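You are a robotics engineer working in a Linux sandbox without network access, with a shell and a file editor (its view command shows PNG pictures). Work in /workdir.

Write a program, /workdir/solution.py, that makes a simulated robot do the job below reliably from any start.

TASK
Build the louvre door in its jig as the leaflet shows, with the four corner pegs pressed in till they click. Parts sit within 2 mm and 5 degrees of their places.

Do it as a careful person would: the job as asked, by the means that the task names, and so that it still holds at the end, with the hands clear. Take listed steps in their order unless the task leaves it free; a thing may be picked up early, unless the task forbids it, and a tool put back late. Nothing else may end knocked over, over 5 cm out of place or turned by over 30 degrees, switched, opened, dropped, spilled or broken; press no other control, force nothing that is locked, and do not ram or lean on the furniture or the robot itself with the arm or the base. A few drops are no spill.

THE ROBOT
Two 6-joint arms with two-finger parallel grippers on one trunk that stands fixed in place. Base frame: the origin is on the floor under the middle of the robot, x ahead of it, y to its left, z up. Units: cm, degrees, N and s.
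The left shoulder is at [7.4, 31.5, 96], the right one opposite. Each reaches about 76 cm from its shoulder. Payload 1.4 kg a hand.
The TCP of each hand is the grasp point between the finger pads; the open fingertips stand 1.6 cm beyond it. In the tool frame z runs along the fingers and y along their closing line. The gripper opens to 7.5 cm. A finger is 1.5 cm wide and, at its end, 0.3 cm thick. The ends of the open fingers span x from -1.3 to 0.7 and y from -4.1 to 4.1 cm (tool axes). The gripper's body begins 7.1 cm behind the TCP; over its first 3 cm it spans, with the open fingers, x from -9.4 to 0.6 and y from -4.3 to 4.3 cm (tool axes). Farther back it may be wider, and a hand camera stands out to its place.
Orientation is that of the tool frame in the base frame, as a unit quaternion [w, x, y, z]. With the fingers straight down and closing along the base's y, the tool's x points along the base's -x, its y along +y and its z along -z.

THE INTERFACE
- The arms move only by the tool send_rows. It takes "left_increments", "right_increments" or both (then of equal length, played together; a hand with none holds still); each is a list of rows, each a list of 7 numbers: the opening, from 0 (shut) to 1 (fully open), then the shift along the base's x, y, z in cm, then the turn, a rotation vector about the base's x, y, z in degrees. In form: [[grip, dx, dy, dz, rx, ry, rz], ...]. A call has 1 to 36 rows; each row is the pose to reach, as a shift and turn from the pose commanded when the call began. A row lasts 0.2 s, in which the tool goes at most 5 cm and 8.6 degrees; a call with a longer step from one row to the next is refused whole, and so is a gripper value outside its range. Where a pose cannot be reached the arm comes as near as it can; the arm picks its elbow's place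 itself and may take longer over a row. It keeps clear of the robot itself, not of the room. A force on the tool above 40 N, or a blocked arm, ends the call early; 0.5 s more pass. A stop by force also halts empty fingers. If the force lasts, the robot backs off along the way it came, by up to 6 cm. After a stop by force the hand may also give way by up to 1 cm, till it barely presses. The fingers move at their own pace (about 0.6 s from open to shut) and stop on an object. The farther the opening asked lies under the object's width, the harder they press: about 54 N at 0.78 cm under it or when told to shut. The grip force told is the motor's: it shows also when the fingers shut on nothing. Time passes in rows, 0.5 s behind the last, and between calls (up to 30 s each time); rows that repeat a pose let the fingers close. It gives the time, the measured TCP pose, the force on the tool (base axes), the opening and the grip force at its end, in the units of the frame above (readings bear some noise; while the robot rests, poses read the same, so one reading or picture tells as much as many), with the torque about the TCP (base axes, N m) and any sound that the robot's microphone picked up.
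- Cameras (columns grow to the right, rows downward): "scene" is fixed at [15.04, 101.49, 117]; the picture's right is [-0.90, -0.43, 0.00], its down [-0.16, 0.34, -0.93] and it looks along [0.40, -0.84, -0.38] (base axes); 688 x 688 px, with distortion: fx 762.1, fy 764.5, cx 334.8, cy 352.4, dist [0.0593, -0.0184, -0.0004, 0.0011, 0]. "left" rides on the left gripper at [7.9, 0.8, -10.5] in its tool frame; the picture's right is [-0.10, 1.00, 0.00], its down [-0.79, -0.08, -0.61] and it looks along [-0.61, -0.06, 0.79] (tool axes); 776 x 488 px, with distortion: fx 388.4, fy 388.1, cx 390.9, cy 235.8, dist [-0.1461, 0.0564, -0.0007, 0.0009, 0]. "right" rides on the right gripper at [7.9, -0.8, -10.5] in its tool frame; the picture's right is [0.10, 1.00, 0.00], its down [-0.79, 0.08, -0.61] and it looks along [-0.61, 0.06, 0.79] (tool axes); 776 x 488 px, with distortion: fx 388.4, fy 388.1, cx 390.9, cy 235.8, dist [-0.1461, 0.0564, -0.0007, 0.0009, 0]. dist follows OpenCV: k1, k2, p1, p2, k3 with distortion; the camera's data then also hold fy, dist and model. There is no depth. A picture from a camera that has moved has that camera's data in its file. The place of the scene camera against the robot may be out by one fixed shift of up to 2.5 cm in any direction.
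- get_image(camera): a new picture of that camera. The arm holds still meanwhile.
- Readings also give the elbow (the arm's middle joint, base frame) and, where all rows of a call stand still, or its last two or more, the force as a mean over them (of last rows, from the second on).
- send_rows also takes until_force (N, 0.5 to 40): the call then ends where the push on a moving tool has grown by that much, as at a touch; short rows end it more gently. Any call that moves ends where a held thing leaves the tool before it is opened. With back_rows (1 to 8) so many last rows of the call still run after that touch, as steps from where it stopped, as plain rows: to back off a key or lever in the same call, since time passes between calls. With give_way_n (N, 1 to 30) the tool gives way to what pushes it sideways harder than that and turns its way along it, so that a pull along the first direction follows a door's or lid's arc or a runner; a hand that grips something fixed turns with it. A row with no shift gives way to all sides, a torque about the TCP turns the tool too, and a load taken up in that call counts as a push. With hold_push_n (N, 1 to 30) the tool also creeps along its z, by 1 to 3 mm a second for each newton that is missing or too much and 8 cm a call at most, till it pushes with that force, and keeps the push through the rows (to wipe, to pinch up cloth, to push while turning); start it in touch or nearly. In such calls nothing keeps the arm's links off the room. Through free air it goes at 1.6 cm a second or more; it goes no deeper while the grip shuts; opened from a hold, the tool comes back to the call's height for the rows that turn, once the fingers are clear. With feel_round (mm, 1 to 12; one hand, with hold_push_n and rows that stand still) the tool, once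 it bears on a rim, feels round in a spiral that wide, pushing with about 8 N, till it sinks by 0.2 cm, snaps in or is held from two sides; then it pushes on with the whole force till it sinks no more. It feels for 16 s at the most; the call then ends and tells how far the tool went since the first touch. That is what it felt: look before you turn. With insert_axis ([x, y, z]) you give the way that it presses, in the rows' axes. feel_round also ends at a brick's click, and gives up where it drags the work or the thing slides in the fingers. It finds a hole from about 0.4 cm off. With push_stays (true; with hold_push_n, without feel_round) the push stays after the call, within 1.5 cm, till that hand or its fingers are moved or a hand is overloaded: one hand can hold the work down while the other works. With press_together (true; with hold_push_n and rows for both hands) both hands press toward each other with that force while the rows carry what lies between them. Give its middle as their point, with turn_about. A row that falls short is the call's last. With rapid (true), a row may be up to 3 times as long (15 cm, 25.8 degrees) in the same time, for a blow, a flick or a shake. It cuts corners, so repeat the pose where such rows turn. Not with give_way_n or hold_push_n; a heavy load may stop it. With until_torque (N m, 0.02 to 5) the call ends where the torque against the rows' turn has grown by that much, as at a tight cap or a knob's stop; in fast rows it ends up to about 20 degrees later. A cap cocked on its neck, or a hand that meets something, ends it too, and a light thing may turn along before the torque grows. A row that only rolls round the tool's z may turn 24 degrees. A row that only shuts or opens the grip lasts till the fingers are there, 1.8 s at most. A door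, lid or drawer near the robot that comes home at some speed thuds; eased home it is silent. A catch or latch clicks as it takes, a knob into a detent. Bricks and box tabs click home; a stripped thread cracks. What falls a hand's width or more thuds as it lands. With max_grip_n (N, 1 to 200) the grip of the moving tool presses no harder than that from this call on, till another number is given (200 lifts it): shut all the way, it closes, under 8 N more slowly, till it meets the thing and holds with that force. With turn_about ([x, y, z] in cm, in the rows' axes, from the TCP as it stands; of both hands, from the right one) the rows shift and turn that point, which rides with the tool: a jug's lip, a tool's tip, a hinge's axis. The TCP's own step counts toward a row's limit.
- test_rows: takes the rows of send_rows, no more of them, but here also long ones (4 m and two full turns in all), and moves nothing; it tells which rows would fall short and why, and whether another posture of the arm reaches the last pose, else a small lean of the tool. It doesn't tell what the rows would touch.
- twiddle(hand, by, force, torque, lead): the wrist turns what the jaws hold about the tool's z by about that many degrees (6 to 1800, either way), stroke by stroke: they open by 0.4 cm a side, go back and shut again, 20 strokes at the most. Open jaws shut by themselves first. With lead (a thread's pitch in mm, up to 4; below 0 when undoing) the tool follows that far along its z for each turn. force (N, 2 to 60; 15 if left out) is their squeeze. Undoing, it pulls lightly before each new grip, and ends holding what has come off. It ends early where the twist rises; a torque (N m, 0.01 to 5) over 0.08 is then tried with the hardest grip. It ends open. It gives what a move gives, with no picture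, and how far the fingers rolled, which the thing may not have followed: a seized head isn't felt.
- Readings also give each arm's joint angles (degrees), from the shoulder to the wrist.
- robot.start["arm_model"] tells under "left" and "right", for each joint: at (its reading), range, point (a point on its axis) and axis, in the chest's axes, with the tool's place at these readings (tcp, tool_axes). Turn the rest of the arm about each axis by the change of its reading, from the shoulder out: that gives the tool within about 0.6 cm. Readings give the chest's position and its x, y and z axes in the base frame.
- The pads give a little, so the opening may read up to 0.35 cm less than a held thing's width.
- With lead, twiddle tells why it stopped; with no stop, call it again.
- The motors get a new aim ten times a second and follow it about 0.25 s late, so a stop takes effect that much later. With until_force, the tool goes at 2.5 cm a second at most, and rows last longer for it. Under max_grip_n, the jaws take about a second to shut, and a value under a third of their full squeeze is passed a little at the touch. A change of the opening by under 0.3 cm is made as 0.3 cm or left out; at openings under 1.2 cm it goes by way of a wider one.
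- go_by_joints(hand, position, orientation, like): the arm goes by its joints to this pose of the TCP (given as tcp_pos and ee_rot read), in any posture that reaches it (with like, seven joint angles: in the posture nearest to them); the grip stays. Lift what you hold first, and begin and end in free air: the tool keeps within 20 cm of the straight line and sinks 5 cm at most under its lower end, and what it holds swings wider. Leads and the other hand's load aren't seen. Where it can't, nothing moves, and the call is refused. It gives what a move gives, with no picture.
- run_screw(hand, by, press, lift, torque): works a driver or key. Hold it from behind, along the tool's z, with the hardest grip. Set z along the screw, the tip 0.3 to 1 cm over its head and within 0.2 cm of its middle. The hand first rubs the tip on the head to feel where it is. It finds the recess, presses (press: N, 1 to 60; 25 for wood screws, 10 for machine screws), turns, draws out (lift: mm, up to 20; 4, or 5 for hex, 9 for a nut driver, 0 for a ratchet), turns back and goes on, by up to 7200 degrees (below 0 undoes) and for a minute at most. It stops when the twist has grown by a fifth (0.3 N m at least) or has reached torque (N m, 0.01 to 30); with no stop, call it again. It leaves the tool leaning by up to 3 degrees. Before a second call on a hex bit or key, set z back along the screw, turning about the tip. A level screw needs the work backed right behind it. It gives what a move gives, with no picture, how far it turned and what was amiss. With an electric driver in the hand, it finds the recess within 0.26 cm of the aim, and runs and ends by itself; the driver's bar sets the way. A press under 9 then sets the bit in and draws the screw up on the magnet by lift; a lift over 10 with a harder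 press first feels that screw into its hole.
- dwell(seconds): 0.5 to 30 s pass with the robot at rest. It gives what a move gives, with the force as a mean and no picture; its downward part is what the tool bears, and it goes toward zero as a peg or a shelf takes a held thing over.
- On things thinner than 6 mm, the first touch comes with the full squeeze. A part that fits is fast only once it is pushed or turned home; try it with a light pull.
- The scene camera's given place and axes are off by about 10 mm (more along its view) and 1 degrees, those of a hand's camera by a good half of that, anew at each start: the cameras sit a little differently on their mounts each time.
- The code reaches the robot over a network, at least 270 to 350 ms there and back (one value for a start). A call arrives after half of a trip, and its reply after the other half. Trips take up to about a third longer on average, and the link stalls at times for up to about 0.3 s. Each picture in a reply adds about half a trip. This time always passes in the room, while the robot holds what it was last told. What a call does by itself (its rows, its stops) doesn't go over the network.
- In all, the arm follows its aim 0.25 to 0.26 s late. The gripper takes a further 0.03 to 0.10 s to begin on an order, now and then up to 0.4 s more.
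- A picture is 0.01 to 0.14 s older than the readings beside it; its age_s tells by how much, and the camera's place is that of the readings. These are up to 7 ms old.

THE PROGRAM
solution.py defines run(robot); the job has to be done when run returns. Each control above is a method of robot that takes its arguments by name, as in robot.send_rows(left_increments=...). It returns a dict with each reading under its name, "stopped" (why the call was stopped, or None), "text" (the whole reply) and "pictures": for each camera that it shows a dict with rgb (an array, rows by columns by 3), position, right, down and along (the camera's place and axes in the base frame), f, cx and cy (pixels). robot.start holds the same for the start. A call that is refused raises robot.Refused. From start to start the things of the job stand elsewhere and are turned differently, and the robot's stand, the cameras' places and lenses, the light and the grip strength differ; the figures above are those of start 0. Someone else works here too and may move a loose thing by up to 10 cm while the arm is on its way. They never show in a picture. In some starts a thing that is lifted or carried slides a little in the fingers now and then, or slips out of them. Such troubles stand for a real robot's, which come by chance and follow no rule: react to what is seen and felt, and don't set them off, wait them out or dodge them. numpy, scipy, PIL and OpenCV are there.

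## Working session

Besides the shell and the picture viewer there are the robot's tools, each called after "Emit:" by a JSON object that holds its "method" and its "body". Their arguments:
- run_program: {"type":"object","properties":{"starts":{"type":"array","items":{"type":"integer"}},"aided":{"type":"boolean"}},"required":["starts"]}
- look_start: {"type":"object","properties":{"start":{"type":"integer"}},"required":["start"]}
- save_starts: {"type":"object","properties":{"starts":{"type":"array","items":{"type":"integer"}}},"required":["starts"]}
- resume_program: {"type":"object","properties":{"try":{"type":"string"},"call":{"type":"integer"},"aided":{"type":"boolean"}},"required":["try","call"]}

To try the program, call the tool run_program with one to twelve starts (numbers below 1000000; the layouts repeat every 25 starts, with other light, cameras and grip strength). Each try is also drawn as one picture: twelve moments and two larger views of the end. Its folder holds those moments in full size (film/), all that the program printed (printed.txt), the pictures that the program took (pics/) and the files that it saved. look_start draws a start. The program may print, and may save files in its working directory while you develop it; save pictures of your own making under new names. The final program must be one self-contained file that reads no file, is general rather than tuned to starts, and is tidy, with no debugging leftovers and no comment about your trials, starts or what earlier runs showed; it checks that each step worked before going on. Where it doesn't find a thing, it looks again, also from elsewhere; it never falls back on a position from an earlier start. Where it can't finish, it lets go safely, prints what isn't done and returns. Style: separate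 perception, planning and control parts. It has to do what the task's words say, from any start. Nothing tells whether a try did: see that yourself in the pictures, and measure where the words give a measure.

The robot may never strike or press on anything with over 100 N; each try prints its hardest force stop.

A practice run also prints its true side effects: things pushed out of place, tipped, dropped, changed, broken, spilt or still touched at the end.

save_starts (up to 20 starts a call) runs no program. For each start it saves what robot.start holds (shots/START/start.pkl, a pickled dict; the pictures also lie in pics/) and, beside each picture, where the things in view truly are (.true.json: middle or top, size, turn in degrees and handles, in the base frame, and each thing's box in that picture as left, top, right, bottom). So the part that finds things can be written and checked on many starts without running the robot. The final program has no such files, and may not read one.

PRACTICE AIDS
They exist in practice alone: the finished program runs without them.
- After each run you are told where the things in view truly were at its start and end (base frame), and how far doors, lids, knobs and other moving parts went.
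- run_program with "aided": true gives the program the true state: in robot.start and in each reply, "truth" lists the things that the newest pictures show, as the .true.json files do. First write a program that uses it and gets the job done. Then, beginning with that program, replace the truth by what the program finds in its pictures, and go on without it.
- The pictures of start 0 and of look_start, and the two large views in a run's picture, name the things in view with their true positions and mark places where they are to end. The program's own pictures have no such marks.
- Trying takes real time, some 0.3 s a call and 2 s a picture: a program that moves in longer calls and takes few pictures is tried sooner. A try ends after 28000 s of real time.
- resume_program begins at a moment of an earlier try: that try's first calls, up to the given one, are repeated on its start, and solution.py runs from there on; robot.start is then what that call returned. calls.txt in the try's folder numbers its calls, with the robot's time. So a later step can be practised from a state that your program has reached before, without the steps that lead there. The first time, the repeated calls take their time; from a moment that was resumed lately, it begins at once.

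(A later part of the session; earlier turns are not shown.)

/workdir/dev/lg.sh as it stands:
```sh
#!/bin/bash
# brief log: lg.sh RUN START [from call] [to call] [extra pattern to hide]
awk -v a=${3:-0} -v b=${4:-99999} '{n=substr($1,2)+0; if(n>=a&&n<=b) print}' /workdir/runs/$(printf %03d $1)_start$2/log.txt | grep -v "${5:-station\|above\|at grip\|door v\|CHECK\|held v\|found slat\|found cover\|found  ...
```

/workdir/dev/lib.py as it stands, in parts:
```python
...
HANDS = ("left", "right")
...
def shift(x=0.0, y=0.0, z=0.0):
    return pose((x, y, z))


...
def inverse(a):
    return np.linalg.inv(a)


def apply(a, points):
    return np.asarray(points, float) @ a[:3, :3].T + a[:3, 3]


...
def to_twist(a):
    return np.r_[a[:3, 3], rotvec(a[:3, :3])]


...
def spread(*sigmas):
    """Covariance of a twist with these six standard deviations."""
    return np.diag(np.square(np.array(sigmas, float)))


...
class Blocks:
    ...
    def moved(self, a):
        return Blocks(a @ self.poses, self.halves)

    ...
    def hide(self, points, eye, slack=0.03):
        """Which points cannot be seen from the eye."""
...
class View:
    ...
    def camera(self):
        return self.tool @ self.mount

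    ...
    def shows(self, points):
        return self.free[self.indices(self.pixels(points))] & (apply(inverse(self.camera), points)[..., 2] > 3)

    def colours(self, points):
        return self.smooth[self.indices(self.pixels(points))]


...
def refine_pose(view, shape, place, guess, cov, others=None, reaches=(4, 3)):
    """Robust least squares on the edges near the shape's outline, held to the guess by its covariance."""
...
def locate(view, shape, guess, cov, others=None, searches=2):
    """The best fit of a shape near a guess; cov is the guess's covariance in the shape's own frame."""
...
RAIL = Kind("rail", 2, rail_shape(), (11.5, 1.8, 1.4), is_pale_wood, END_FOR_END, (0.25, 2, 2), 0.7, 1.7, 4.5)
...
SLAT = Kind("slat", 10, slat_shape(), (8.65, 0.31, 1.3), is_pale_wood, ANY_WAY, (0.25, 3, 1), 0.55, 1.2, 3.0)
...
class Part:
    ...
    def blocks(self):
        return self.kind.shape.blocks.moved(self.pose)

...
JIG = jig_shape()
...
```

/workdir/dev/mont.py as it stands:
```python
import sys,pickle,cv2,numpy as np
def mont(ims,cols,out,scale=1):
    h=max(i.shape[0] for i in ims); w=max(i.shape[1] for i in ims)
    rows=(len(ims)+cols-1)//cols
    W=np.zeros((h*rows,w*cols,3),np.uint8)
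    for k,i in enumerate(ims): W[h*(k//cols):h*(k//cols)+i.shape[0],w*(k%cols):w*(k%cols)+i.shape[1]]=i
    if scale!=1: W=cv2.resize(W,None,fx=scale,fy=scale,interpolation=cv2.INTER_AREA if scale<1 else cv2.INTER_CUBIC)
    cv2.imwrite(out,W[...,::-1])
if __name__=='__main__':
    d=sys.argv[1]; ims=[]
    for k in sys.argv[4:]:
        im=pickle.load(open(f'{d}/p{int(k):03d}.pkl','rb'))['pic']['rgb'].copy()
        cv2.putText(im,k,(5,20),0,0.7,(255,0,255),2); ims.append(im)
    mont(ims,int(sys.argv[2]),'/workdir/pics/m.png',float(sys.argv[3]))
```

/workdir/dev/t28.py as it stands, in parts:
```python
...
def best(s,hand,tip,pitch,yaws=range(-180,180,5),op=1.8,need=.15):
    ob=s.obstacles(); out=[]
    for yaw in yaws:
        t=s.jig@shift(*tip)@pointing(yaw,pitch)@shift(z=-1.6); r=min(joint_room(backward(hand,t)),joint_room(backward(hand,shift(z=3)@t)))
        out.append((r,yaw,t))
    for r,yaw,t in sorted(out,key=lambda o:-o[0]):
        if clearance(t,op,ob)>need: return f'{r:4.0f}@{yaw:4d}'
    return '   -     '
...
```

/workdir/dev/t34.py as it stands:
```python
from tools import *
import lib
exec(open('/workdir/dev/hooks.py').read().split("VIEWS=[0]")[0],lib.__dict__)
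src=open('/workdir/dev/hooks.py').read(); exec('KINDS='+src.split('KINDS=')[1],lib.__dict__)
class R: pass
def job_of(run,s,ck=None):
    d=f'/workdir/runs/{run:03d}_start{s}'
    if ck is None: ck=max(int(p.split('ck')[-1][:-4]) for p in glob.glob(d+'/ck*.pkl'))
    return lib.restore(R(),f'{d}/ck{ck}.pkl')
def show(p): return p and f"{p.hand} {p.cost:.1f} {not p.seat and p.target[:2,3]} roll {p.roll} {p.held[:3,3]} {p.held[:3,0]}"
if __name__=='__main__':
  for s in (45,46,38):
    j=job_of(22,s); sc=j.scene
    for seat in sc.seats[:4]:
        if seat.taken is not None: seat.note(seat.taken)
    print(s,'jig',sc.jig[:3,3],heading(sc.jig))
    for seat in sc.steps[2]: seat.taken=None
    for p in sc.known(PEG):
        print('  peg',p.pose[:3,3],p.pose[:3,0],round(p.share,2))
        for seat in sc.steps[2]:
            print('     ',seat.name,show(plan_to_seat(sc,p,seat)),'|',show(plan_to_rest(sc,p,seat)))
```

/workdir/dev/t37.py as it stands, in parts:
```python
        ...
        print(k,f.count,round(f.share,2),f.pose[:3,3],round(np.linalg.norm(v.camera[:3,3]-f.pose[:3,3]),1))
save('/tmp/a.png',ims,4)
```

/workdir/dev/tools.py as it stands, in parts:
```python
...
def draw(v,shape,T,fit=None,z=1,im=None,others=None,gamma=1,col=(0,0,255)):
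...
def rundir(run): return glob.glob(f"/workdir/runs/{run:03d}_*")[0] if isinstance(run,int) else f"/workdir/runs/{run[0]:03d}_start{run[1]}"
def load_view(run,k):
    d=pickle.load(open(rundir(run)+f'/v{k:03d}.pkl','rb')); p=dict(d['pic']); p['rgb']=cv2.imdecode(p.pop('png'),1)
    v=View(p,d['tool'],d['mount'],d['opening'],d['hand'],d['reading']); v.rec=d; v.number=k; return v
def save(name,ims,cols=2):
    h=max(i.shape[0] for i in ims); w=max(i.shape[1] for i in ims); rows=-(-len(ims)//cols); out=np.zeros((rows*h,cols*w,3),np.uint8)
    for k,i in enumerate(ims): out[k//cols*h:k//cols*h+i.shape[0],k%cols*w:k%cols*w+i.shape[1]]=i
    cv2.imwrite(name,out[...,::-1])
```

Emit:
{"method": "run_program", "body": {"starts": [50,51,52,53,54,55,56,57,58,59,60,61], "aided": true}}

```text
start 50: the simulator could not run this start; take another

start 51: the program did not end by itself; ended at 85 s after 44 calls; force stops 0; side effects: none; picture: runs/026_start51/film.png
truly, at the start (base frame, cm): louvre jig middle [42.5, 14.0, 75.8], turned -90.0 degrees; left slotted stile middle [41.6, -4.7, 76.3], turned -87.0 degrees; lapped rail middle [39.5, -17.2, 76.3], turned -175.0 degrees; cover strip middle [48.2, 61.1, 75.7], turned 99.0 degrees; right slotted stile middle [41.9, -11.1, 76.3], turned -87.0 degrees; lapped rail middle [42.7, -24.0, 76.3], turned 3.0 degrees; cover strip middle [41.0, 53.3, 76.0], turned -92.0 degrees; louvre slat middle [26.7, 41.9, 76.4], turned -92.0 degrees; louvre slat middle [29.8, 41.8, 76.4], turned -92.0 degrees; louvre slat middle [32.9, 41.7, 76.4], turned -92.0 degrees; louvre slat middle [36.0, 41.6, 76.4], turned -92.0 degrees; louvre slat middle [39.1, 41.5, 76.4], turned -92.0 degrees; louvre slat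 middle [42.1, 41.4, 76.4], turned -92.0 degrees; louvre slat middle [45.2, 41.2, 76.4], turned -92.0 degrees; louvre slat middle [48.3, 41.1, 76.4], turned -92.0 degrees; louvre slat middle [51.4, 41.0, 76.4], turned -92.0 degrees
truly, at the end (base frame, cm): louvre jig middle [42.5, 14.0, 75.8], turned -90.0 degrees; left slotted stile middle [41.6, -4.7, 76.3], turned -87.0 degrees; lapped rail middle [39.5, -17.2, 76.3], turned -175.0 degrees; cover strip middle [48.2, 61.1, 75.7], turned 99.0 degrees; right slotted stile middle [41.9, -11.1, 76.3], turned -87.0 degrees; lapped rail middle [42.7, -24.0, 76.3], turned 3.0 degrees; cover strip middle [41.0, 53.3, 76.0], turned -92.0 degrees; louvre slat middle [26.7, 41.9, 76.4], turned -92.0 degrees; louvre slat middle [29.8, 41.8, 76.4], turned -92.0 degrees; louvre slat middle [32.9, 41.7, 76.4], turned -92.0 degrees; louvre slat middle [36.0, 41.6, 76.4], turned -92.0 degrees; louvre slat middle [39.1, 41.5, 76.4], turned -92.0 degrees; louvre slat middle [42.1, 41.4, 76.4], turned -92.0 degrees; louvre slat middle [45.2, 41.2, 76.4], turned -92.0 degrees; louvre slat middle [48.3, 41.1, 76.4], turned -92.0 degrees; louvre slat middle [51.4, 41.0, 76.4], turned -92.0 degrees

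start 52: the program ran to its end; ended at 244 s after 105 calls; force stops 0; side effects: none; picture: runs/026_start52/film.png
truly, at the start (base frame, cm): louvre jig middle [47.5, 14.0, 75.8], turned -90.0 degrees; left slotted stile middle [47.5, -5.5, 76.3], turned -90.0 degrees; lapped rail middle [47.5, -18.5, 76.3], turned 0.0 degrees; cover strip middle [44.8, 59.7, 76.0], turned -85.0 degrees; right slotted stile middle [47.5, -11.9, 76.3], turned -90.0 degrees; lapped rail middle [47.5, -24.9, 76.3], turned 0.0 degrees; cover strip middle [45.4, 54.0, 76.0], turned -85.0 degrees; louvre slat middle [32.6, 40.8, 76.4], turned -85.0 degrees; louvre slat middle [35.7, 41.1, 76.4], turned -85.0 degrees; louvre slat middle [38.8, 41.4, 76.4], turned -85.0 degrees; louvre slat middle [41.9, 41.7, 76.4], turned -85.0 degrees; louvre slat middle [45.0, 42.0, 76.4], turned -85.0 degrees; louvre slat middle [48.1, 42.3, 76.4], turned -85.0 degrees; louvre slat middle [51.2, 42.6, 76.4], turned -85.0 degrees; louvre slat middle [54.2, 42.8, 76.4], turned -85.0 degrees; louvre slat middle [57.3, 43.1, 76.4], turned -85.0 degrees
truly, at the end (base frame, cm): louvre jig middle [47.5, 14.0, 75.8], turned -90.0 degrees; left slotted stile middle [47.5, -5.5, 76.3], turned -90.0 degrees; lapped rail middle [47.5, -18.5, 76.3], turned 0.0 degrees; cover strip middle [44.8, 59.7, 76.0], turned -85.0 degrees; right slotted stile middle [47.5, -11.9, 76.3], turned -90.0 degrees; lapped rail middle [47.5, -24.9, 76.3], turned 0.0 degrees; cover strip middle [45.4, 54.0, 76.0], turned -85.0 degrees; louvre slat middle [32.6, 40.8, 76.4], turned -85.0 degrees; louvre slat middle [35.7, 41.1, 76.4], turned -85.0 degrees; louvre slat middle [38.8, 41.4, 76.4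], turned -85.0 degrees; louvre slat middle [41.9, 41.7, 76.4], turned -85.0 degrees; louvre slat middle [45.0, 42.0, 76.4], turned -85.0 degrees; louvre slat middle [48.1, 42.3, 76.4], turned -85.0 degrees; louvre slat middle [51.2, 42.6, 76.4], turned -85.0 degrees; louvre slat middle [54.2, 42.8, 76.4], turned -85.0 degrees; louvre slat middle [57.3, 43.1, 76.4], turned -85.0 degrees
missing [('left stile', 1), ('right stile', 1), ('slat', 8)]

start 53: the simulator could not run this start; take another

start 54: the program ran to its end; ended at 221 s after 94 calls; force stops 0; side effects: none; picture: runs/026_start54/film.png
truly, at the start (base frame, cm): louvre jig middle [47.5, 4.0, 75.8], turned -90.0 degrees; left slotted stile middle [47.5, -15.5, 76.3], turned -90.0 degrees; lapped rail middle [49.6, -27.3, 76.3], turned -180.0 degrees; cover strip middle [46.8, 50.6, 76.0], turned -93.0 degrees; right slotted stile middle [47.5, -21.9, 76.3], turned -90.0 degrees; lapped rail middle [47.5, -34.9, 76.3], turned 0.0 degrees; cover strip middle [46.5, 44.8, 76.0], turned -93.0 degrees; louvre slat middle [31.9, 33.6, 76.4], turned -93.0 degrees; louvre slat middle [35.0, 33.4, 76.4], turned -93.0 degrees; louvre slat middle [38.1, 33.3, 76.4], turned -93.0 degrees; louvre slat middle [41.2, 33.1, 76.4], turned -93.0 degrees; louvre slat middle [44.3, 33.0, 76.4], turned -93.0 degrees; louvre slat middle [47.4, 32.8, 76.4], turned -93.0 degrees; louvre slat middle [50.5, 32.6, 76.4], turned -93.0 degrees; louvre slat middle [53.6, 32.5, 76.4], turned -93.0 degrees; louvre slat middle [56.7, 32.3, 76.4], turned -93.0 degrees
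truly, at the end (base frame, cm): louvre jig middle [47.5, 4.0, 75.8], turned -90.0 degrees; left slotted stile middle [47.5, -15.5, 76.3], turned -90.0 degrees; lapped rail middle [49.6, -27.3, 76.3], turned -180.0 degrees; cover strip middle [46.8, 50.6, 76.0], turned -93.0 degrees; right slotted stile middle [47.5, -21.9, 76.3], turned -90.0 degrees; lapped rail middle [47.5, -34.9, 76.3], turned 0.0 degrees; cover strip middle [46.5, 44.8, 76.0], turned -93.0 degrees; louvre slat middle [31.9, 33.6, 76.4], turned -93.0 degrees; louvre slat middle [35.0, 33.4, 76.4], turned -93.0 degrees; louvre slat middle [38.1, 33.3, 76.4], turned -93.0 degrees; louvre slat middle [41.2, 33.1, 76.4], turned -93.0 degrees; louvre slat middle [44.3, 33.0, 76.4], turned -93.0 degrees; louvre slat middle [47.4, 32.8, 76.4], turned -93.0 degrees; louvre slat middle [50.5, 32.6, 76.4], turned -93.0 degrees; louvre slat middle [53.6, 32.5, 76.4], turned -93.0 degrees; louvre slat middle [56.7, 32.3, 76.4], turned -93.0 degrees
missing [('left stile', 1), ('right stile', 1), ('rail', 2), ('peg', 3)]

start 55: the program ran to its end; ended at 235 s after 102 calls; force stops 0; side effects: none; picture: runs/026_start55/film.png
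truly, at the start (base frame, cm): louvre jig middle [47.5, -1.0, 75.8], turned -90.0 degrees; left slotted stile middle [47.5, -20.5, 76.3], turned -90.0 degrees; lapped rail middle [47.5, -33.5, 76.3], turned 0.0 degrees; cover strip middle [45.1, 41.4, 76.0], turned -89.0 degrees; right slotted stile middle [47.5, -26.9, 76.3], turned -90.0 degrees; lapped rail middle [47.5, -39.9, 76.3], turned 0.0 degrees; cover strip middle [45.2, 35.6, 76.0], turned -89.0 degrees; louvre slat middle [31.4, 23.6, 76.4], turned -89.0 degrees; louvre slat middle [34.5, 23.6, 76.4], turned -89.0 degrees; louvre slat middle [37.6, 23.6, 76.4], turned -89.0 degrees; louvre slat middle [40.7, 23.7, 76.4], turned -89.0 degrees; louvre slat middle [43.8, 23.7, 76.4], turned -89.0 degrees; louvre slat middle [46.9, 23.7, 76.4], turned -89.0 degrees; louvre slat middle [50.0, 23.8, 76.4], turned -89.0 degrees; louvre slat middle [53.1, 23.8, 76.4], turned -89.0 degrees; louvre slat middle [56.2, 23.8, 76.4], turned -89.0 degrees
truly, at the end (base frame, cm): louvre jig middle [47.5, -1.0, 75.8], turned -90.0 degrees; left slotted stile middle [47.5, -20.5, 76.3], turned -90.0 degrees; lapped rail middle [47.5, -33.5, 76.3], turned 0.0 degrees; cover strip middle [45.1, 41.4, 76.0], turned -89.0 degrees; right slotted stile middle [47.5, -26.9, 76.3], turned -90.0 degrees; lapped rail middle [47.5, -39.9, 76.3], turned 0.0 degrees; cover strip middle [45.2, 35.6, 76.0], turned -89.0 degrees; louvre slat middle [31.4, 23.6, 76.4], turned -89.0 degrees; louvre slat middle [34.5, 23.6, 76.4], turned -89.0 degrees; louvre slat middle [37.6, 23.6, 76.4], turned -89.0 degrees; louvre slat middle [40.7, 23.7, 76.4], turned -89.0 degrees; louvre slat middle [43.8, 23.7, 76.4], turned -89.0 degrees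; louvre slat middle [46.9, 23.7, 76.4], turned -89.0 degrees; louvre slat middle [50.0, 23.8, 76.4], turned -89.0 degrees; louvre slat middle [53.1, 23.8, 76.4], turned -89.0 degrees; louvre slat middle [56.2, 23.8, 76.4], turned -89.0 degrees
missing []

start 56: the simulator could not run this start; take another

start 57: the program ran to its end; ended at 251 s after 102 calls; force stops 0; side effects: none; picture: runs/026_start57/film.png
truly, at the start (base frame, cm): louvre jig middle [47.5, 14.0, 75.8], turned -90.0 degrees; left slotted stile middle [46.6, -5.2, 76.3], turned -89.0 degrees; lapped rail middle [57.9, -17.6, 76.3], turned -1.0 degrees; cover strip middle [47.7, 56.2, 76.0], turned 86.0 degrees; right slotted stile middle [46.7, -11.6, 76.3], turned -89.0 degrees; lapped rail middle [46.8, -24.6, 76.3], turned 1.0 degrees; cover strip middle [48.4, 51.0, 76.0], turned -92.0 degrees; louvre slat middle [34.0, 39.6, 76.4], turned -92.0 degrees; louvre slat middle [37.1, 39.5, 76.4], turned -92.0 degrees; louvre slat middle [40.2, 39.4, 76.4], turned -92.0 degrees; louvre slat middle [43.3, 39.3, 76.4], turned -92.0 degrees; louvre slat middle [46.4, 39.2, 76.4], turned -92.0 degrees; louvre slat middle [49.5, 39.1, 76.4], turned -92.0 degrees; louvre slat middle [52.6, 39.0, 76.4], turned -92.0 degrees; louvre slat middle [55.7, 38.9, 76.4], turned -92.0 degrees; louvre slat middle [58.8, 38.8, 76.4], turned -92.0 degrees
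truly, at the end (base frame, cm): louvre jig middle [47.5, 14.0, 75.8], turned -90.0 degrees; left slotted stile middle [46.6, -5.2, 76.3], turned -89.0 degrees; lapped rail middle [57.9, -17.6, 76.3], turned -1.0 degrees; cover strip middle [47.7, 56.2, 76.0], turned 86.0 degrees; right slotted stile middle [46.7, -11.6, 76.3], turned -89.0 degrees; lapped rail middle [44.4, -22.7, 76.3], turned 1.0 degrees; cover strip middle [48.4, 51.0, 76.0], turned -92.0 degrees; louvre slat middle [34.0, 39.6, 76.4], turned -92.0 degrees; louvre slat middle [37.1, 39.5, 76.4], turned -92.0 degrees; louvre slat middle [40.2, 39.4, 76.4], turned -92.0 degrees; louvre slat middle [43.3, 39.3, 76.4], turned -92.0 degrees; louvre slat middle [46.4, 39.2, 76.4], turned -92.0 degrees; louvre slat middle [49.5, 39.1, 76.4], turned -92.0 degrees; louvre slat middle [52.6, 39.0, 76.4], turned -92.0 degrees; louvre slat middle [55.7, 38.9, 76.4], turned -92.0 degrees; louvre slat middle [58.8, 38.8, 76.4], turned -92.0 degrees
missing []

start 58: the simulator could not run this start; take another

start 59: the program ran to its end; ended at 46 s after 18 calls; force stops 0; side effects: none; picture: runs/026_start59/film.png
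truly, at the start (base frame, cm): louvre jig middle [42.5, 4.0, 75.8], turned -90.0 degrees; left slotted stile middle [42.5, -15.5, 76.3], turned -90.0 degrees; lapped rail middle [42.5, -28.5, 76.3], turned 0.0 degrees; cover strip middle [34.8, 53.9, 75.0], turned -88.0 degrees; right slotted stile middle [42.5, -21.9, 76.3], turned -90.0 degrees; lapped rail middle [47.7, -35.7, 76.3], turned -179.0 degrees; cover strip middle [40.3, 41.7, 76.0], turned -90.0 degrees; louvre slat middle [26.3, 29.9, 76.4], turned -90.0 degrees; louvre slat middle [29.4, 29.9, 76.4], turned -90.0 degrees; louvre slat middle [32.5, 29.9, 76.4], turned -90.0 degrees; louvre slat middle [35.6, 29.8, 76.4], turned -90.0 degrees; louvre slat middle [38.7, 29.8, 76.4], turned -90.0 degrees; louvre slat middle [41.8, 29.8, 76.4], turned -90.0 degrees; louvre slat middle [44.9, 29.8, 76.4], turned -90.0 degrees; louvre slat middle [48.0, 29.8, 76.4], turned -90.0 degrees; louvre slat middle [51.1, 29.7, 76.4], turned -90.0 degrees
truly, at the end (base frame, cm): louvre jig middle [42.5, 4.0, 75.8], turned -90.0 degrees; left slotted stile middle [42.5, -15.5, 76.3], turned -90.0 degrees; lapped rail middle [42.5, -28.5, 76.3], turned 0.0 degrees; cover strip middle [34.8, 53.9, 75.0], turned -88.0 degrees; right slotted stile middle [42.5, -21.9, 76.3], turned -90.0 degrees; lapped rail middle [47.7, -35.7, 76.3], turned -179.0 degrees; cover strip middle [40.3, 41.7, 76.0], turned -90.0 degrees; louvre slat middle [26.3, 29.9, 76.4], turned -90.0 degrees; louvre slat middle [29.4, 29.9, 76.4], turned -90.0 degrees; louvre slat middle [32.5, 29.9, 76.4], turned -90.0 degrees; louvre slat middle [35.6, 29.8, 76.4], turned -90.0 degrees; louvre slat middle [38.7, 29.8, 76.4], turned -90.0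 degrees; louvre slat middle [41.8, 29.8, 76.4], turned -90.0 degrees; louvre slat middle [44.9, 29.8, 76.4], turned -90.0 degrees; louvre slat middle [48.0, 29.8, 76.4], turned -90.0 degrees; louvre slat middle [51.1, 29.7, 76.4], turned -90.0 degrees
FAILED the jig was not found
missing [('left stile', 1), ('right stile', 1), ('rail', 2), ('peg', 4), ('slat', 10), ('cover strip', 2), ('tray', 1)]

start 60: the program ran to its end; ended at 294 s after 110 calls; force stops 0; side effects: none; picture: runs/026_start60/film.png
truly, at the start (base frame, cm): louvre jig middle [37.5, 9.0, 75.8], turned -90.0 degrees; left slotted stile middle [37.5, -10.5, 76.3], turned -90.0 degrees; lapped rail middle [37.5, -23.5, 76.3], turned 0.0 degrees; cover strip middle [37.0, 54.0, 76.0], turned -90.0 degrees; right slotted stile middle [34.2, -16.2, 76.3], turned 93.0 degrees; lapped rail middle [37.5, -29.9, 76.3], turned 0.0 degrees; cover strip middle [37.0, 48.2, 76.0], turned -90.0 degrees; louvre slat middle [23.0, 36.3, 76.4], turned -90.0 degrees; louvre slat middle [26.1, 36.3, 76.4], turned -90.0 degrees; louvre slat middle [29.2, 36.3, 76.4], turned -90.0 degrees; louvre slat middle [32.3, 36.3, 76.4], turned -90.0 degrees; louvre slat middle [35.4, 36.3, 76.4], turned -90.0 degrees; louvre slat middle [38.5, 36.3, 76.4], turned -90.0 degrees; louvre slat middle [41.6, 36.3, 76.4], turned -90.0 degrees; louvre slat middle [44.7, 36.3, 76.4], turned -90.0 degrees; louvre slat middle [47.8, 36.3, 76.4], turned -90.0 degrees
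truly, at the end (base frame, cm): louvre jig middle [37.5, 9.0, 75.8], turned -90.0 degrees; left slotted stile middle [37.5, -10.5, 76.3], turned -90.0 degrees; lapped rail middle [37.5, -23.5, 76.3], turned 0.0 degrees; cover strip middle [37.0, 54.0, 76.0], turned -90.0 degrees; right slotted stile middle [34.2, -16.2, 76.3], turned 93.0 degrees; lapped rail middle [37.5, -29.9, 76.3], turned 0.0 degrees; cover strip middle [37.0, 48.2, 76.0], turned -90.0 degrees; louvre slat middle [23.0, 36.3, 76.4], turned -90.0 degrees; louvre slat middle [26.1, 36.3, 76.4], turned -90.0 degrees; louvre slat middle [29.2, 36.3, 76.4], turned -90.0 degrees; louvre slat middle [32.3, 36.3, 76.4], turned -90.0 degrees; louvre slat middle [35.4, 36.3, 76.4], turned -90.0 degrees; louvre slat middle [38.5, 36.3, 76.4], turned -90.0 degrees; louvre slat middle [41.6, 36.3, 76.4], turned -90.0 degrees; louvre slat middle [44.7, 36.3, 76.4], turned -90.0 degrees; louvre slat middle [47.8, 36.3, 76.4], turned -90.0 degrees
missing [('slat', 1)]

start 61: the program ran to its end; ended at 242 s after 98 calls; force stops 0; side effects: none; picture: runs/026_start61/film.png
truly, at the start (base frame, cm): louvre jig middle [42.5, 14.0, 75.8], turned -90.0 degrees; left slotted stile middle [43.6, -5.1, 76.3], turned -91.0 degrees; lapped rail middle [43.3, -18.1, 76.3], turned -1.0 degrees; cover strip middle [40.3, 59.6, 75.6], turned 72.0 degrees; right slotted stile middle [43.4, -11.5, 76.3], turned -91.0 degrees; lapped rail middle [45.1, -24.7, 76.3], turned -5.0 degrees; cover strip middle [40.7, 50.6, 76.0], turned -90.0 degrees; louvre slat middle [26.8, 38.8, 76.4], turned -90.0 degrees; louvre slat middle [29.9, 38.8, 76.4], turned -90.0 degrees; louvre slat middle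 [33.0, 38.7, 76.4], turned -90.0 degrees; louvre slat middle [36.1, 38.7, 76.4], turned -90.0 degrees; louvre slat middle [39.2, 38.7, 76.4], turned -90.0 degrees; louvre slat middle [42.3, 38.7, 76.4], turned -90.0 degrees; louvre slat middle [45.4, 38.7, 76.4], turned -90.0 degrees; louvre slat middle [48.5, 38.7, 76.4], turned -90.0 degrees; louvre slat middle [51.6, 38.7, 76.4], turned -90.0 degrees
truly, at the end (base frame, cm): louvre jig middle [42.5, 14.0, 75.8], turned -90.0 degrees; left slotted stile middle [43.6, -5.1, 76.3], turned -91.0 degrees; lapped rail middle [43.3, -18.1, 76.3], turned -1.0 degrees; cover strip middle [40.3, 59.6, 75.6], turned 72.0 degrees; right slotted stile middle [43.4, -11.5, 76.3], turned -91.0 degrees; lapped rail middle [45.1, -24.7, 76.3], turned -5.0 degrees; cover strip middle [40.7, 50.6, 76.0], turned -90.0 degrees; louvre slat middle [26.8, 38.8, 76.4], turned -90.0 degrees; louvre slat middle [29.9, 38.8, 76.4], turned -90.0 degrees; louvre slat middle [33.0, 38.7, 76.4], turned -90.0 degrees; louvre slat middle [36.1, 38.7, 76.4], turned -90.0 degrees; louvre slat middle [39.2, 38.7, 76.4], turned -90.0 degrees; louvre slat middle [42.3, 38.7, 76.4], turned -90.0 degrees; louvre slat middle [45.4, 38.7, 76.4], turned -90.0 degrees; louvre slat middle [48.5, 38.7, 76.4], turned -90.0 degrees; louvre slat middle [51.6, 38.7, 76.4], turned -90.0 degrees
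missing []
```

```bash
cd /workdir; ls runs | grep 026; cat runs/026_start51/printed.txt | tail -5; free -m; dmesg 2>/dev/null | tail -3; for s in 59 54 52; do echo == $s; dev/lg.sh 26 $s 0 999 'NOTHING' | grep -v "found slat\|found cover" | cut -c1-150; done
```

```text
026_start50
026_start51
026_start52
026_start53
026_start54
026_start55
026_start56
026_start57
026_start58
026_start59
026_start60
026_start61
               total        used        free      shared  buff/cache   available
Mem:            3984         356        3341          13         509        3628
Swap:              0           0           0
== 59
[6] find jig [(100, 0.37, [44.2, 8.0]), (115, 0.33, [41.7, 37.1]), (53, 0.39, [46.3, -18.7])]
[9] find jig [(111, 0.47, [39.6, 6.5]), (67, 0.39, [37.3, 26.1]), (89, 0.29, [44.6, -23.1])]
[12] find jig [(119, 0.39, [38.7, 3.9]), (75, 0.29, [38.6, -23.8]), (39, 0.48, [7.0, 4.4])]
[15] find jig [(142, 0.5, [45.8, 1.4]), (57, 0.42, [41.1, 28.2]), (106, 0.5, [73.6, 9.1])]
[18] find jig [(94, 0.38, [43.7, 7.5]), (66, 0.32, [45.2, -17.3]), (74, 0.3, [79.0, -5.7])]
[18] FAILED the jig was not found
[18] CHECKPOINT
== 54
[6] find jig [(173, 0.67, [47.9, 4.4]), (130, 0.36, [45.8, 39.7]), (77, 0.33, [51.8, -6.0])]
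[8] door v3 n=150 s=0.67 [-0.61 -0.39 -0.43 0.25 0.28 0.2 ]
[10] door v4 n=156 s=0.74 [-1.58 0.58 -0.08 -1.13 3.52 1.15]
[12] door v5 n=71 s=0.37 [-0.1 -0.25 0.1 0.32 0.69 0.37]
[14] find jig [(157, 0.66, [48.5, 4.0]), (131, 0.36, [44.7, 36.5]), (45, 0.37, [43.8, -16.6]), (157, 0.66, [48.5, 4.0])]
[16] door v7 n=85 s=0.39 [-0.12 0.12 -0.05 0.36 -0.09 0.07]
[18] find jig [(156, 0.65, [48.4, 4.0]), (130, 0.35, [44.7, 37.1]), (45, 0.36, [44.0, -16.7]), (159, 0.66, [48.4, 4.0])]
[20] door v9 n=134 s=0.73 [ 0.64 0.05 0.08 0.54 0.49 -0.48]
[23] door v10 n=178 s=0.79 [-0.68 -0.02 -0.01 -0.37 -3.33 4.35]
[25] door v11 n=187 s=0.80 [-0.56 0.7 -0.27 0.8 2.14 -0.24]
[27] door v12 n=159 s=0.85 [-0.02 0.11 -0.11 0.11 -0.51 -0.12]
[29] door v13 n=162 s=0.80 [-0.03 0.1 0.12 -0.02 -0.27 0.05]
[31] door v14 n=155 s=0.89 [ 0.09 -0. -0.01 0.1 -0.05 0.15]
[31] jig [47.54 3.52 76.6 ] -2.683518933735468 17.686134
[31] CHECKPOINT
[48] found tray [ 46.99 -41.22 74.82] yaw -3 tilt 1 share 0.76
[57] CHECKPOINT
[82] peg? [ 35.51 -40.89 74.65] 0.62 4 43 -> [ 35.49 -40.76 74.48] 0.91 2 [37, 38]
[86] peg? [ 53.2 -46.21 74.5 ] 0.56 4 38 -> [ 53.38 -46.18 74.97] 0.45 1 [39, 40]
[90] peg? [ 52.29 -45.7 74.92] 0.52 3 26 -> [ 52.82 -46.06 75.25] 0.21 1 [41, 42]
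[94] peg? [ 64.76 -23.69 74.98] 0.45 3 3 -> [ 64.73 -23.39 74.9 ] 0.41 1 [43, 44]
[94] found peg [ 35.49 -40.76 74.62] yaw 147 tilt 0 share 0.91
[94] CHECKPOINT
== 52
[6] find jig [(212, 0.71, [47.1, 12.8]), (67, 0.37, [44.2, -13.9]), (60, 0.4, [49.9, -25.1])]
[8] door v3 n=183 s=0.78 [ 0.05 -0.38 0.17 0.19 0.23 -0.2 ]
[10] door v4 n=182 s=0.74 [-0.01 0.05 0.03 0.08 0.29 -0.03]
[12] door v5 n=159 s=0.82 [ 0.21 -0.04 -0.03 -0.06 -0.29 0.06]
[14] door v6 n=187 s=0.80 [-0.04 -0. 0.18 0.34 0.12 -0.11]
[16] door v7 n=133 s=0.88 [ 0.07 -0.16 0.11 0.07 -0.1 -0.18]
[19] door v8 n=194 s=0.85 [-0.27 1.12 0.24 0.18 5.69 -0.08]
[21] door v9 n=224 s=0.77 [ 0.22 -0.07 -0.11 -0.2 -0.02 0.15]
[23] door v10 n=155 s=0.79 [0.03 0.06 0.09 0.11 0.48 0.05]
[25] door v11 n=182 s=0.78 [0.08 0.29 0.12 0.29 0.06 0.18]
[27] door v12 n=154 s=0.83 [ 0.01 -0.29 -0.17 0.72 0.01 0.16]
[27] jig [46.52 15.52 76.6 ] 2.165814893472158 23.572004
[27] CHECKPOINT
[44] found rail [ 47.75 -23.61 76.29] yaw 2 tilt 1 share 0.91
[44] found rail [ 47.5 -17.22 76.28] yaw 2 tilt 0 share 0.83
[44] found tray [ 47.96 -28.83 75.44] yaw 2 tilt 0 share 0.94
[53] CHECKPOINT
[79] peg? [ 61.84 -34.66 75.24] 0.79 4 107 -> [ 62.38 -35.06 75.32] 0.82 2 [35, 36]
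[83] peg? [65.29 -9.76 74.79] 0.7 4 104 -> [65.1 -9.43 75.14] 0.69 2 [37, 38]
[87] peg? [ 31.39 -24.4 75.5 ] 0.78 3 70 -> [ 31.41 -24.42 75.5 ] 0.86 2 [39, 40]
[91] peg? [ 37.74 -32.3 74.71] 0.72 4 65 -> [ 37.67 -32.53 74.82] 0.7 2 [41, 42]
[96] peg? [ 61.23 -34.12 75.61] 0.56 3 38 -> [ 61.44 -34.55 76.03] 0.47 1 [43, 44]
[101] peg? [ 37.35 -31.63 75.02] 0.52 3 20 -> [ 37.5 -32.37 75.12] 0.56 2 [45, 46]
[105] peg? [ 60.45 -11.61 75.13] 0.5 3 12 -> [ 60.38 -11.64 75.31] 0.28 1 [47, 48]
[105] found peg [ 31.41 -24.42 75.5 ] yaw 24 tilt 1 share 0.86
[105] found peg [ 62.38 -35.06 75.32] yaw 27 tilt 1 share 0.82
[105] found peg [65.1 -9.43 75.14] yaw 60 tilt 1 share 0.69
[105] found peg [ 37.67 -32.53 74.82] yaw 2 tilt 4 share 0.70
[105] CHECKPOINT
```

```bash
cd /workdir/dev && cat > t39.py <<'EOF'
from tools import *
ims=[]
for a in sys.argv[1:]:
    r,s,k=map(int,a.split(':')); i=load_view((r,s),k).rgb.copy(); cv2.putText(i,a,(5,20),0,.7,(255,0,255),2); ims.append(i)
save('/tmp/a.png',ims,2)
EOF
python3 t39.py 26:59:2 26:59:5 26:54:5 26:54:16 26:52:14 26:52:22
```

```text
(no output)
```

View /tmp/a.png

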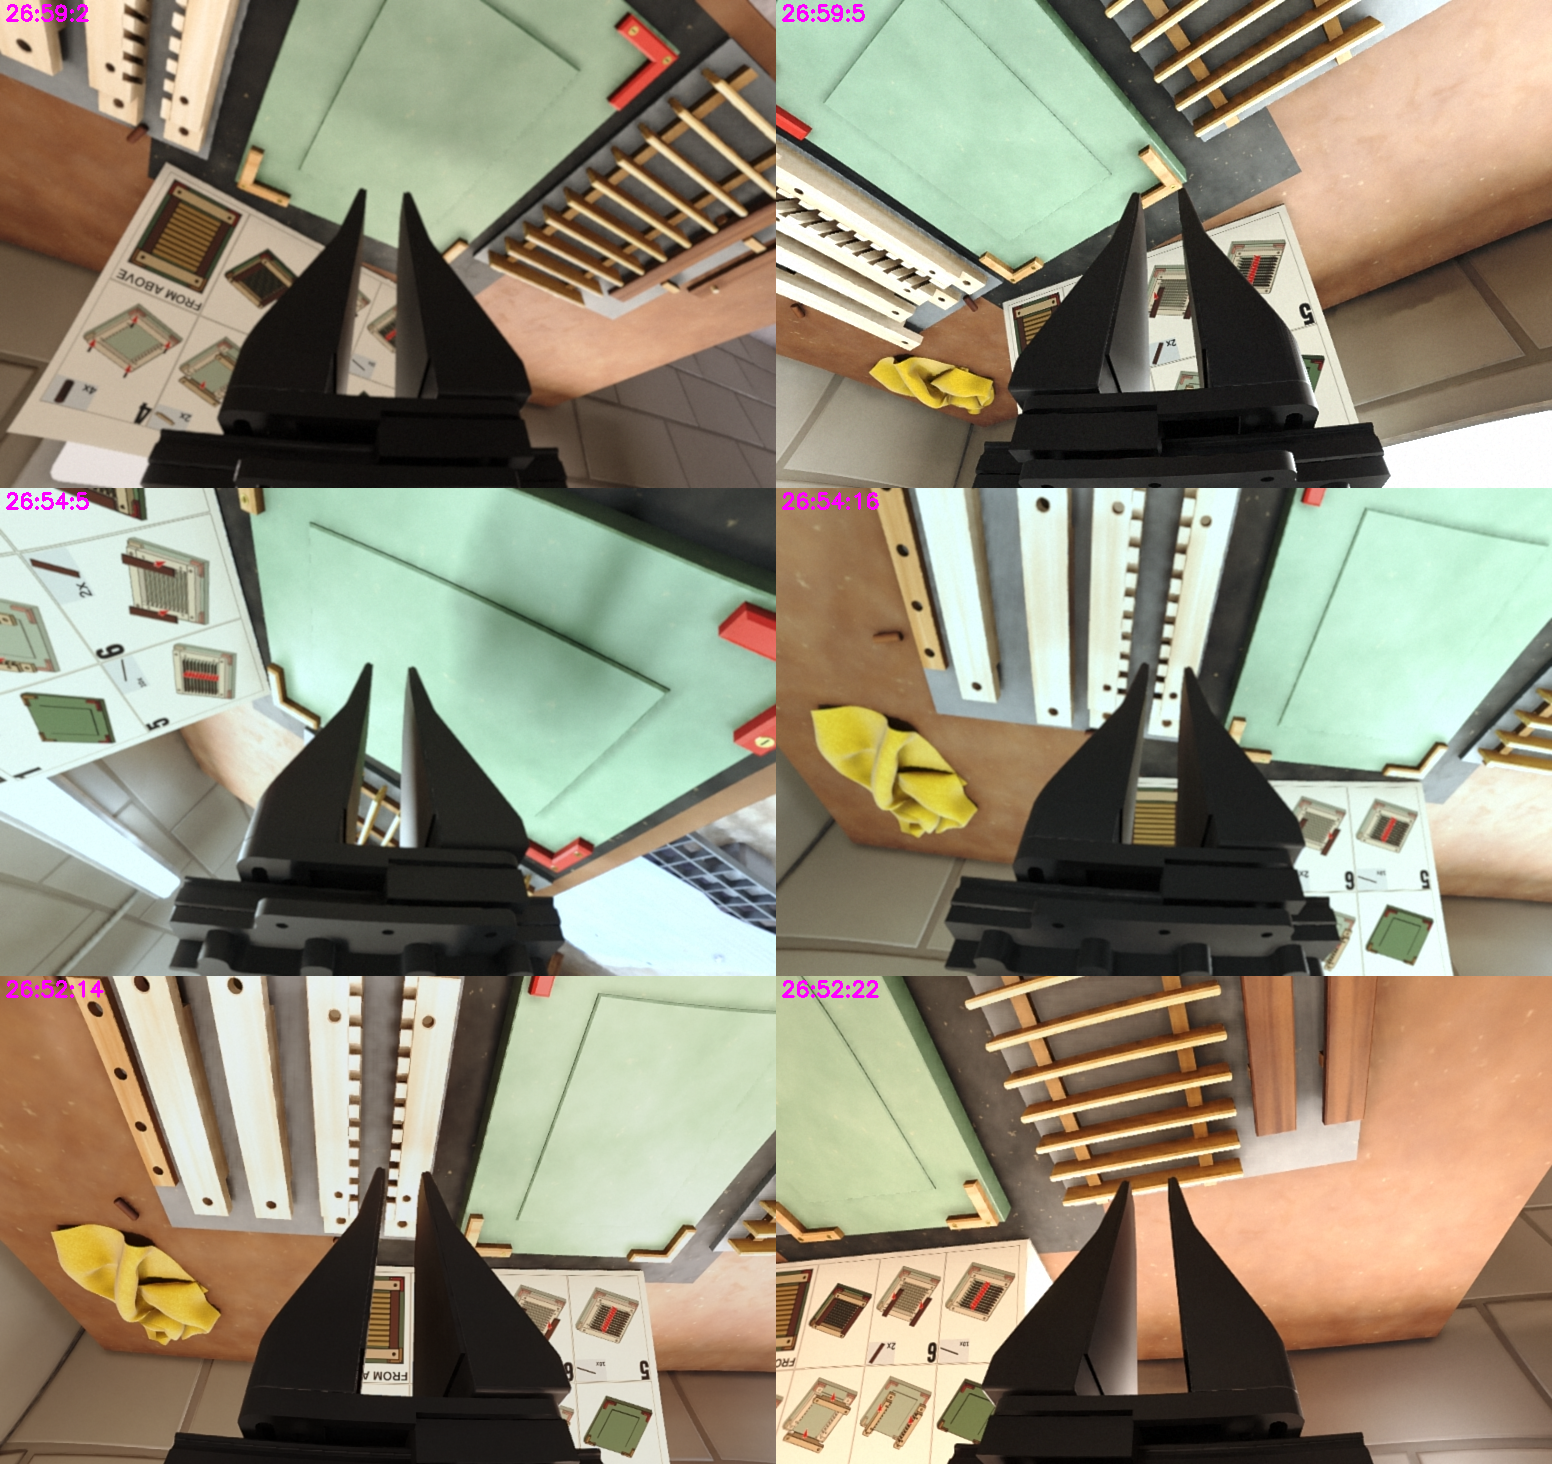

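```bash
cd /workdir/dev && cat > t40.py <<'EOF'
from t34 import *
ims=[]
for run,k,J in (((26,59),2,(42.5,4)),((26,59),5,(42.5,4)),((26,59),3,(42.5,4)),((26,54),5,(47.5,4))):
    v=load_view(run,k); T=shift(*J,76.6); best=None
    for i in range(12):
        f=locate(v,JIG,T,spread(2.5,2.5,1.5,4,4,4),searches=2)
        if best is None or f.merit>best.merit: best=f
    f=refine_pose(v,JIG,best.pose,best.pose,spread(2.5,2.5,1.5,4,4,4),None,(8,5,3))
    j=job_of(*run); arm=j.rig.arms[v.hand]
    print(run,k,v.hand,best.count,round(best.share,2),f.count,round(f.share,2),'tool err',to_twist(inverse(v.tool)@T@inverse(f.pose)@v.tool),'mount',to_twist(inverse(arm.given_mount)@arm.mount),v.focal,v.centre,v.dist)
    ims.append(draw(v,JIG,f.pose,f))
save('/tmp/a.png',ims,2)
EOF
python3 t40.py
```

```text
(26, 59) 2 right 175 0.77 172 0.75 tool err [ 0.05 -0.19  0.01  2.85 -0.87  0.83] mount [0.3  0.14 0.37 0.32 0.06 0.17] [388.4 388.1] [390.9 235.8] [-0.15  0.06 -0.    0.    0.  ]
(26, 59) 5 left 189 0.86 189 0.86 tool err [-0.   -0.24 -0.45 -0.77 -1.99  3.8 ] mount [0.24 0.16 0.1  0.29 0.03 0.33] [388.4 388.1] [390.9 235.8] [-0.15  0.06 -0.    0.    0.  ]
(26, 59) 3 left 218 0.87 216 0.86 tool err [-0.05 -0.56 -0.28 -0.12 -2.1   3.78] mount [0.24 0.16 0.1  0.29 0.03 0.33] [388.4 388.1] [390.9 235.8] [-0.15  0.06 -0.    0.    0.  ]
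(26, 54) 5 right 141 0.77 140 0.77 tool err [-0.54 -0.56  0.32 -2.68  0.79 -6.39] mount [ 0.11  0.72 -0.35  0.13 -0.21 -0.01] [388.4 388.1] [390.9 235.8] [-0.15  0.06 -0.    0.    0.  ]
```

View /tmp/a.png

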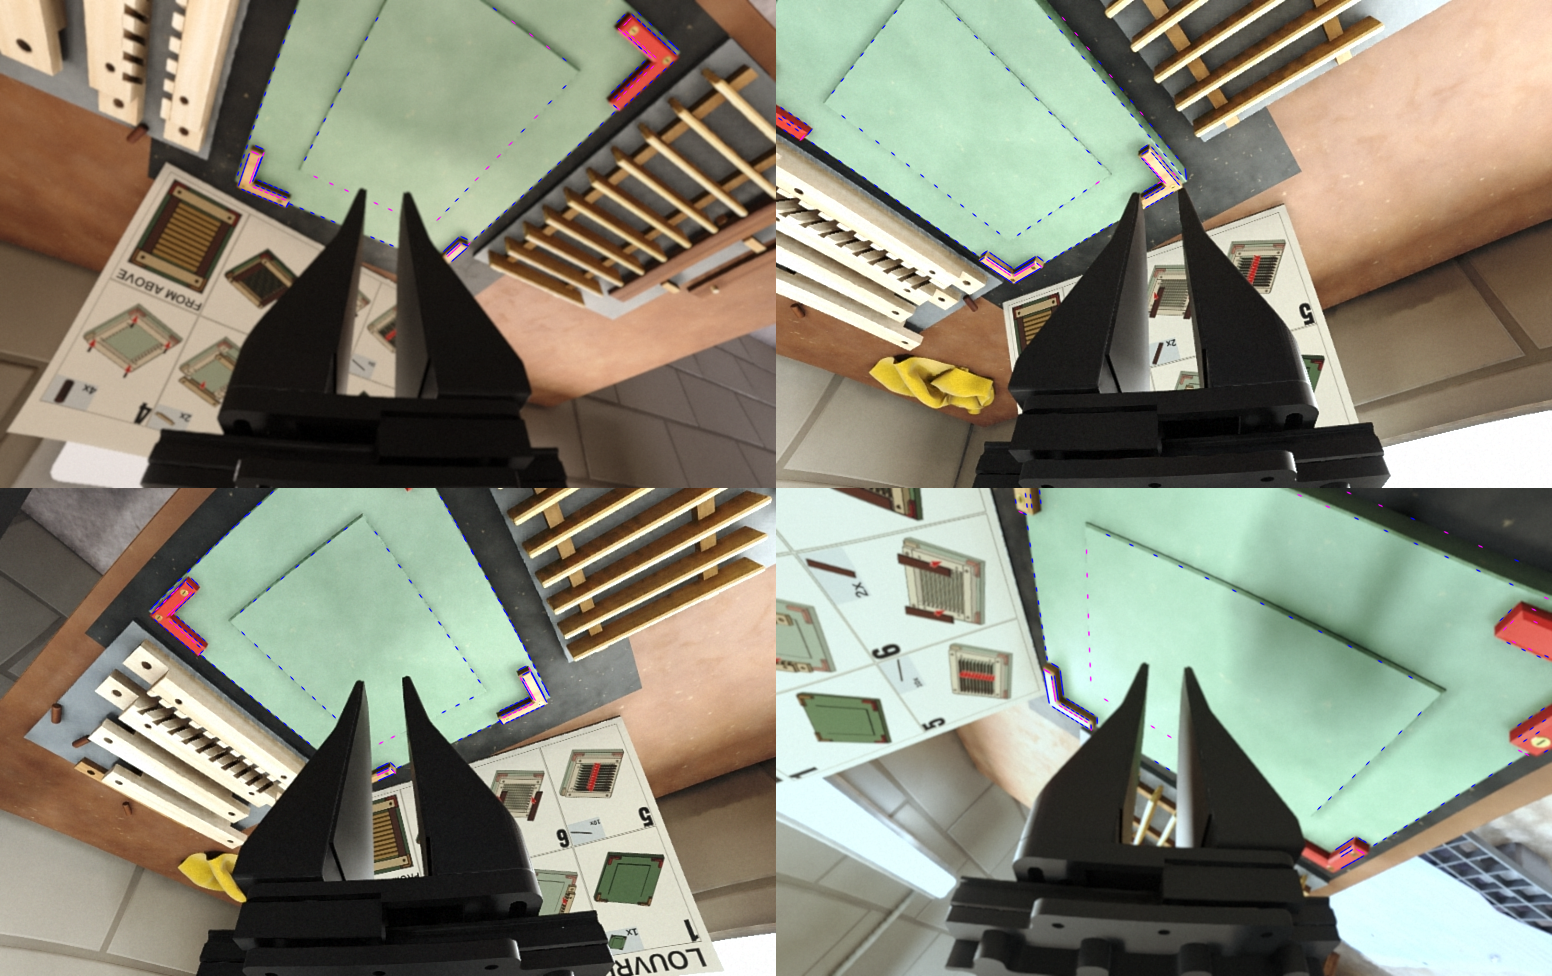

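```bash
cd /workdir/dev && cat > t41.py <<'EOF'
from t34 import *
def med(v,pts):
    pts=pts[v.shows(pts)]
    return np.median(v.colours(pts),0) if len(pts)>3 else None
def fmt(c): 
    c=[x for x in c if x is not None]
    if not c: return ' '*17
    c=np.array(c); return f'{np.median(c[:,1]):3.0f} {np.median(c[:,0]/c[:,1]):.2f} {np.median(c[:,2]/c[:,1]):.2f}    '[:17]
G=np.array([(x,y,.25) for x in np.linspace(-9,9,8) for y in np.linspace(-6,6,6)])
M=np.array([(x,y,-2.6) for x in np.linspace(-14,14,8) for y in (-15,15)]+[(x,y,-2.6) for y in np.linspace(-10,10,6) for x in (-17.8,17.8)])
print('             jig              mat              finger           bright           wood/slat')
for run in [(26,s) for s in (52,54,55,57,60,61)]+[(22,s) for s in (38,42,45,46)]:
    cks=sorted(int(p.split('ck')[-1][:-4]) for p in glob.glob(rundir(run)+'/ck*.pkl')); j=job_of(*run,cks[1] if run[0]==26 else cks[0]); sc=j.scene; J=j.scout.first_jig
    V=[load_view(run,k) for k in range(2,26) if glob.glob(rundir(run)+f'/v{k:03d}.pkl')]
    for h in HANDS:
        vs=[v for v in V if v.hand==h]; 
        jig=[med(v,apply(J,G)) for v in vs[:6]]; mat=[]
        for v in vs[:6]:
            p=apply(J,M); mat.append(med(v,p[~JIG.blocks.moved(J).hide(p,v.camera[:3,3])]))
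        fin=[np.median(v.smooth[400:440,230:540].reshape(-1,3),0) for v in vs]
        br=[]
        for v in vs:
            a=v.smooth[::4,::4].reshape(-1,3); a=a[a.max(1)<250]; br.append(a[np.argsort(-a.min(1))[:300]].mean(0))
        x,y=J[:2,3]
        if h=='right': pts=np.array([(x+dx,y-32.5+dy,77.7) for dx in range(-6,7,2) for dy in(0,-6.4)]); ps=[p for p in sc.parts if p.kind is RAIL]
        else: ps=[p for p in sc.parts if p.kind is SLAT]
        wood=[med(v,p.spine+(0,0,1.3)) for v in vs[5:] for p in ps]
        print(run[1],h[0],'       ',fmt(jig),fmt(mat),fmt(fin),fmt(br),fmt(wood),sep='')
EOF
python3 t41.py
```

```text
             jig              mat              finger           bright           wood/slat
52l       222 0.95 0.79     77 1.18 0.83     38 1.23 0.85    228 1.05 0.87    217 1.01 0.79    
52r       234 0.93 0.86    153 1.02 0.78     29 1.16 0.88    245 0.99 0.95    250 0.99 0.94    
54l       194 0.90 0.80     72 1.10 0.85     24 1.14 0.86    226 1.03 0.88    241 1.03 0.83    
54r       225 0.80 0.88    110 0.95 0.91     30 0.96 0.96    246 0.94 0.96                     
55l       216 0.91 0.84     89 1.09 0.89     28 1.18 0.94    230 1.04 0.93    246 1.02 0.84    
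55r       204 0.93 0.80     77 1.12 0.83     23 1.19 0.83    229 1.00 0.94    221 1.04 0.87    
57l       205 0.92 0.80     90 1.12 0.81     38 1.15 0.87    236 1.02 0.96    233 1.06 0.86    
57r       234 0.96 0.79    115 1.21 0.75     29 1.19 0.80    240 1.01 0.89    254 1.00 0.90    
60l       201 0.89 0.79     53 1.08 0.84     31 1.10 0.87    236 1.03 0.91    125 1.09 0.80    
60r       230 0.91 0.80     78 1.09 0.79     31 1.12 0.84    238 1.01 0.90    254 1.00 0.95    
61l       195 0.90 0.81     47 1.09 0.84     31 1.14 0.88    220 1.05 0.90    222 1.07 0.80    
61r       222 0.91 0.82     67 1.07 0.79     25 1.14 0.85    245 0.98 0.98    248 1.01 0.90    
38l       226 0.94 0.81     70 1.16 0.83     37 1.19 0.87    237 1.00 0.89    237 1.03 0.88    
38r       197 0.98 0.81    136 1.17 0.81     25 1.24 0.84    226 1.02 0.97    219 1.04 0.90    
42l       196 0.94 0.77     70 1.16 0.79     32 1.21 0.83    225 1.07 0.87    227 1.07 0.76    
42r       213 0.93 0.78    176 1.01 0.80     30 1.16 0.81    237 1.01 0.86    250 1.02 0.86    
45l       227 0.94 0.81    110 1.07 0.80     34 1.18 0.84    236 1.02 0.88    247 1.02 0.91    
45r       208 0.94 0.80     50 1.20 0.80     26 1.21 0.82    233 1.01 0.95    218 1.04 0.89    
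46l       166 0.89 0.81     64 0.99 0.83     28 1.14 0.93    208 1.08 0.92    196 1.15 0.73    
46r       207 0.93 0.83     61 1.13 0.92     31 1.18 0.91    228 1.07 0.92    253 1.01 0.89    
```

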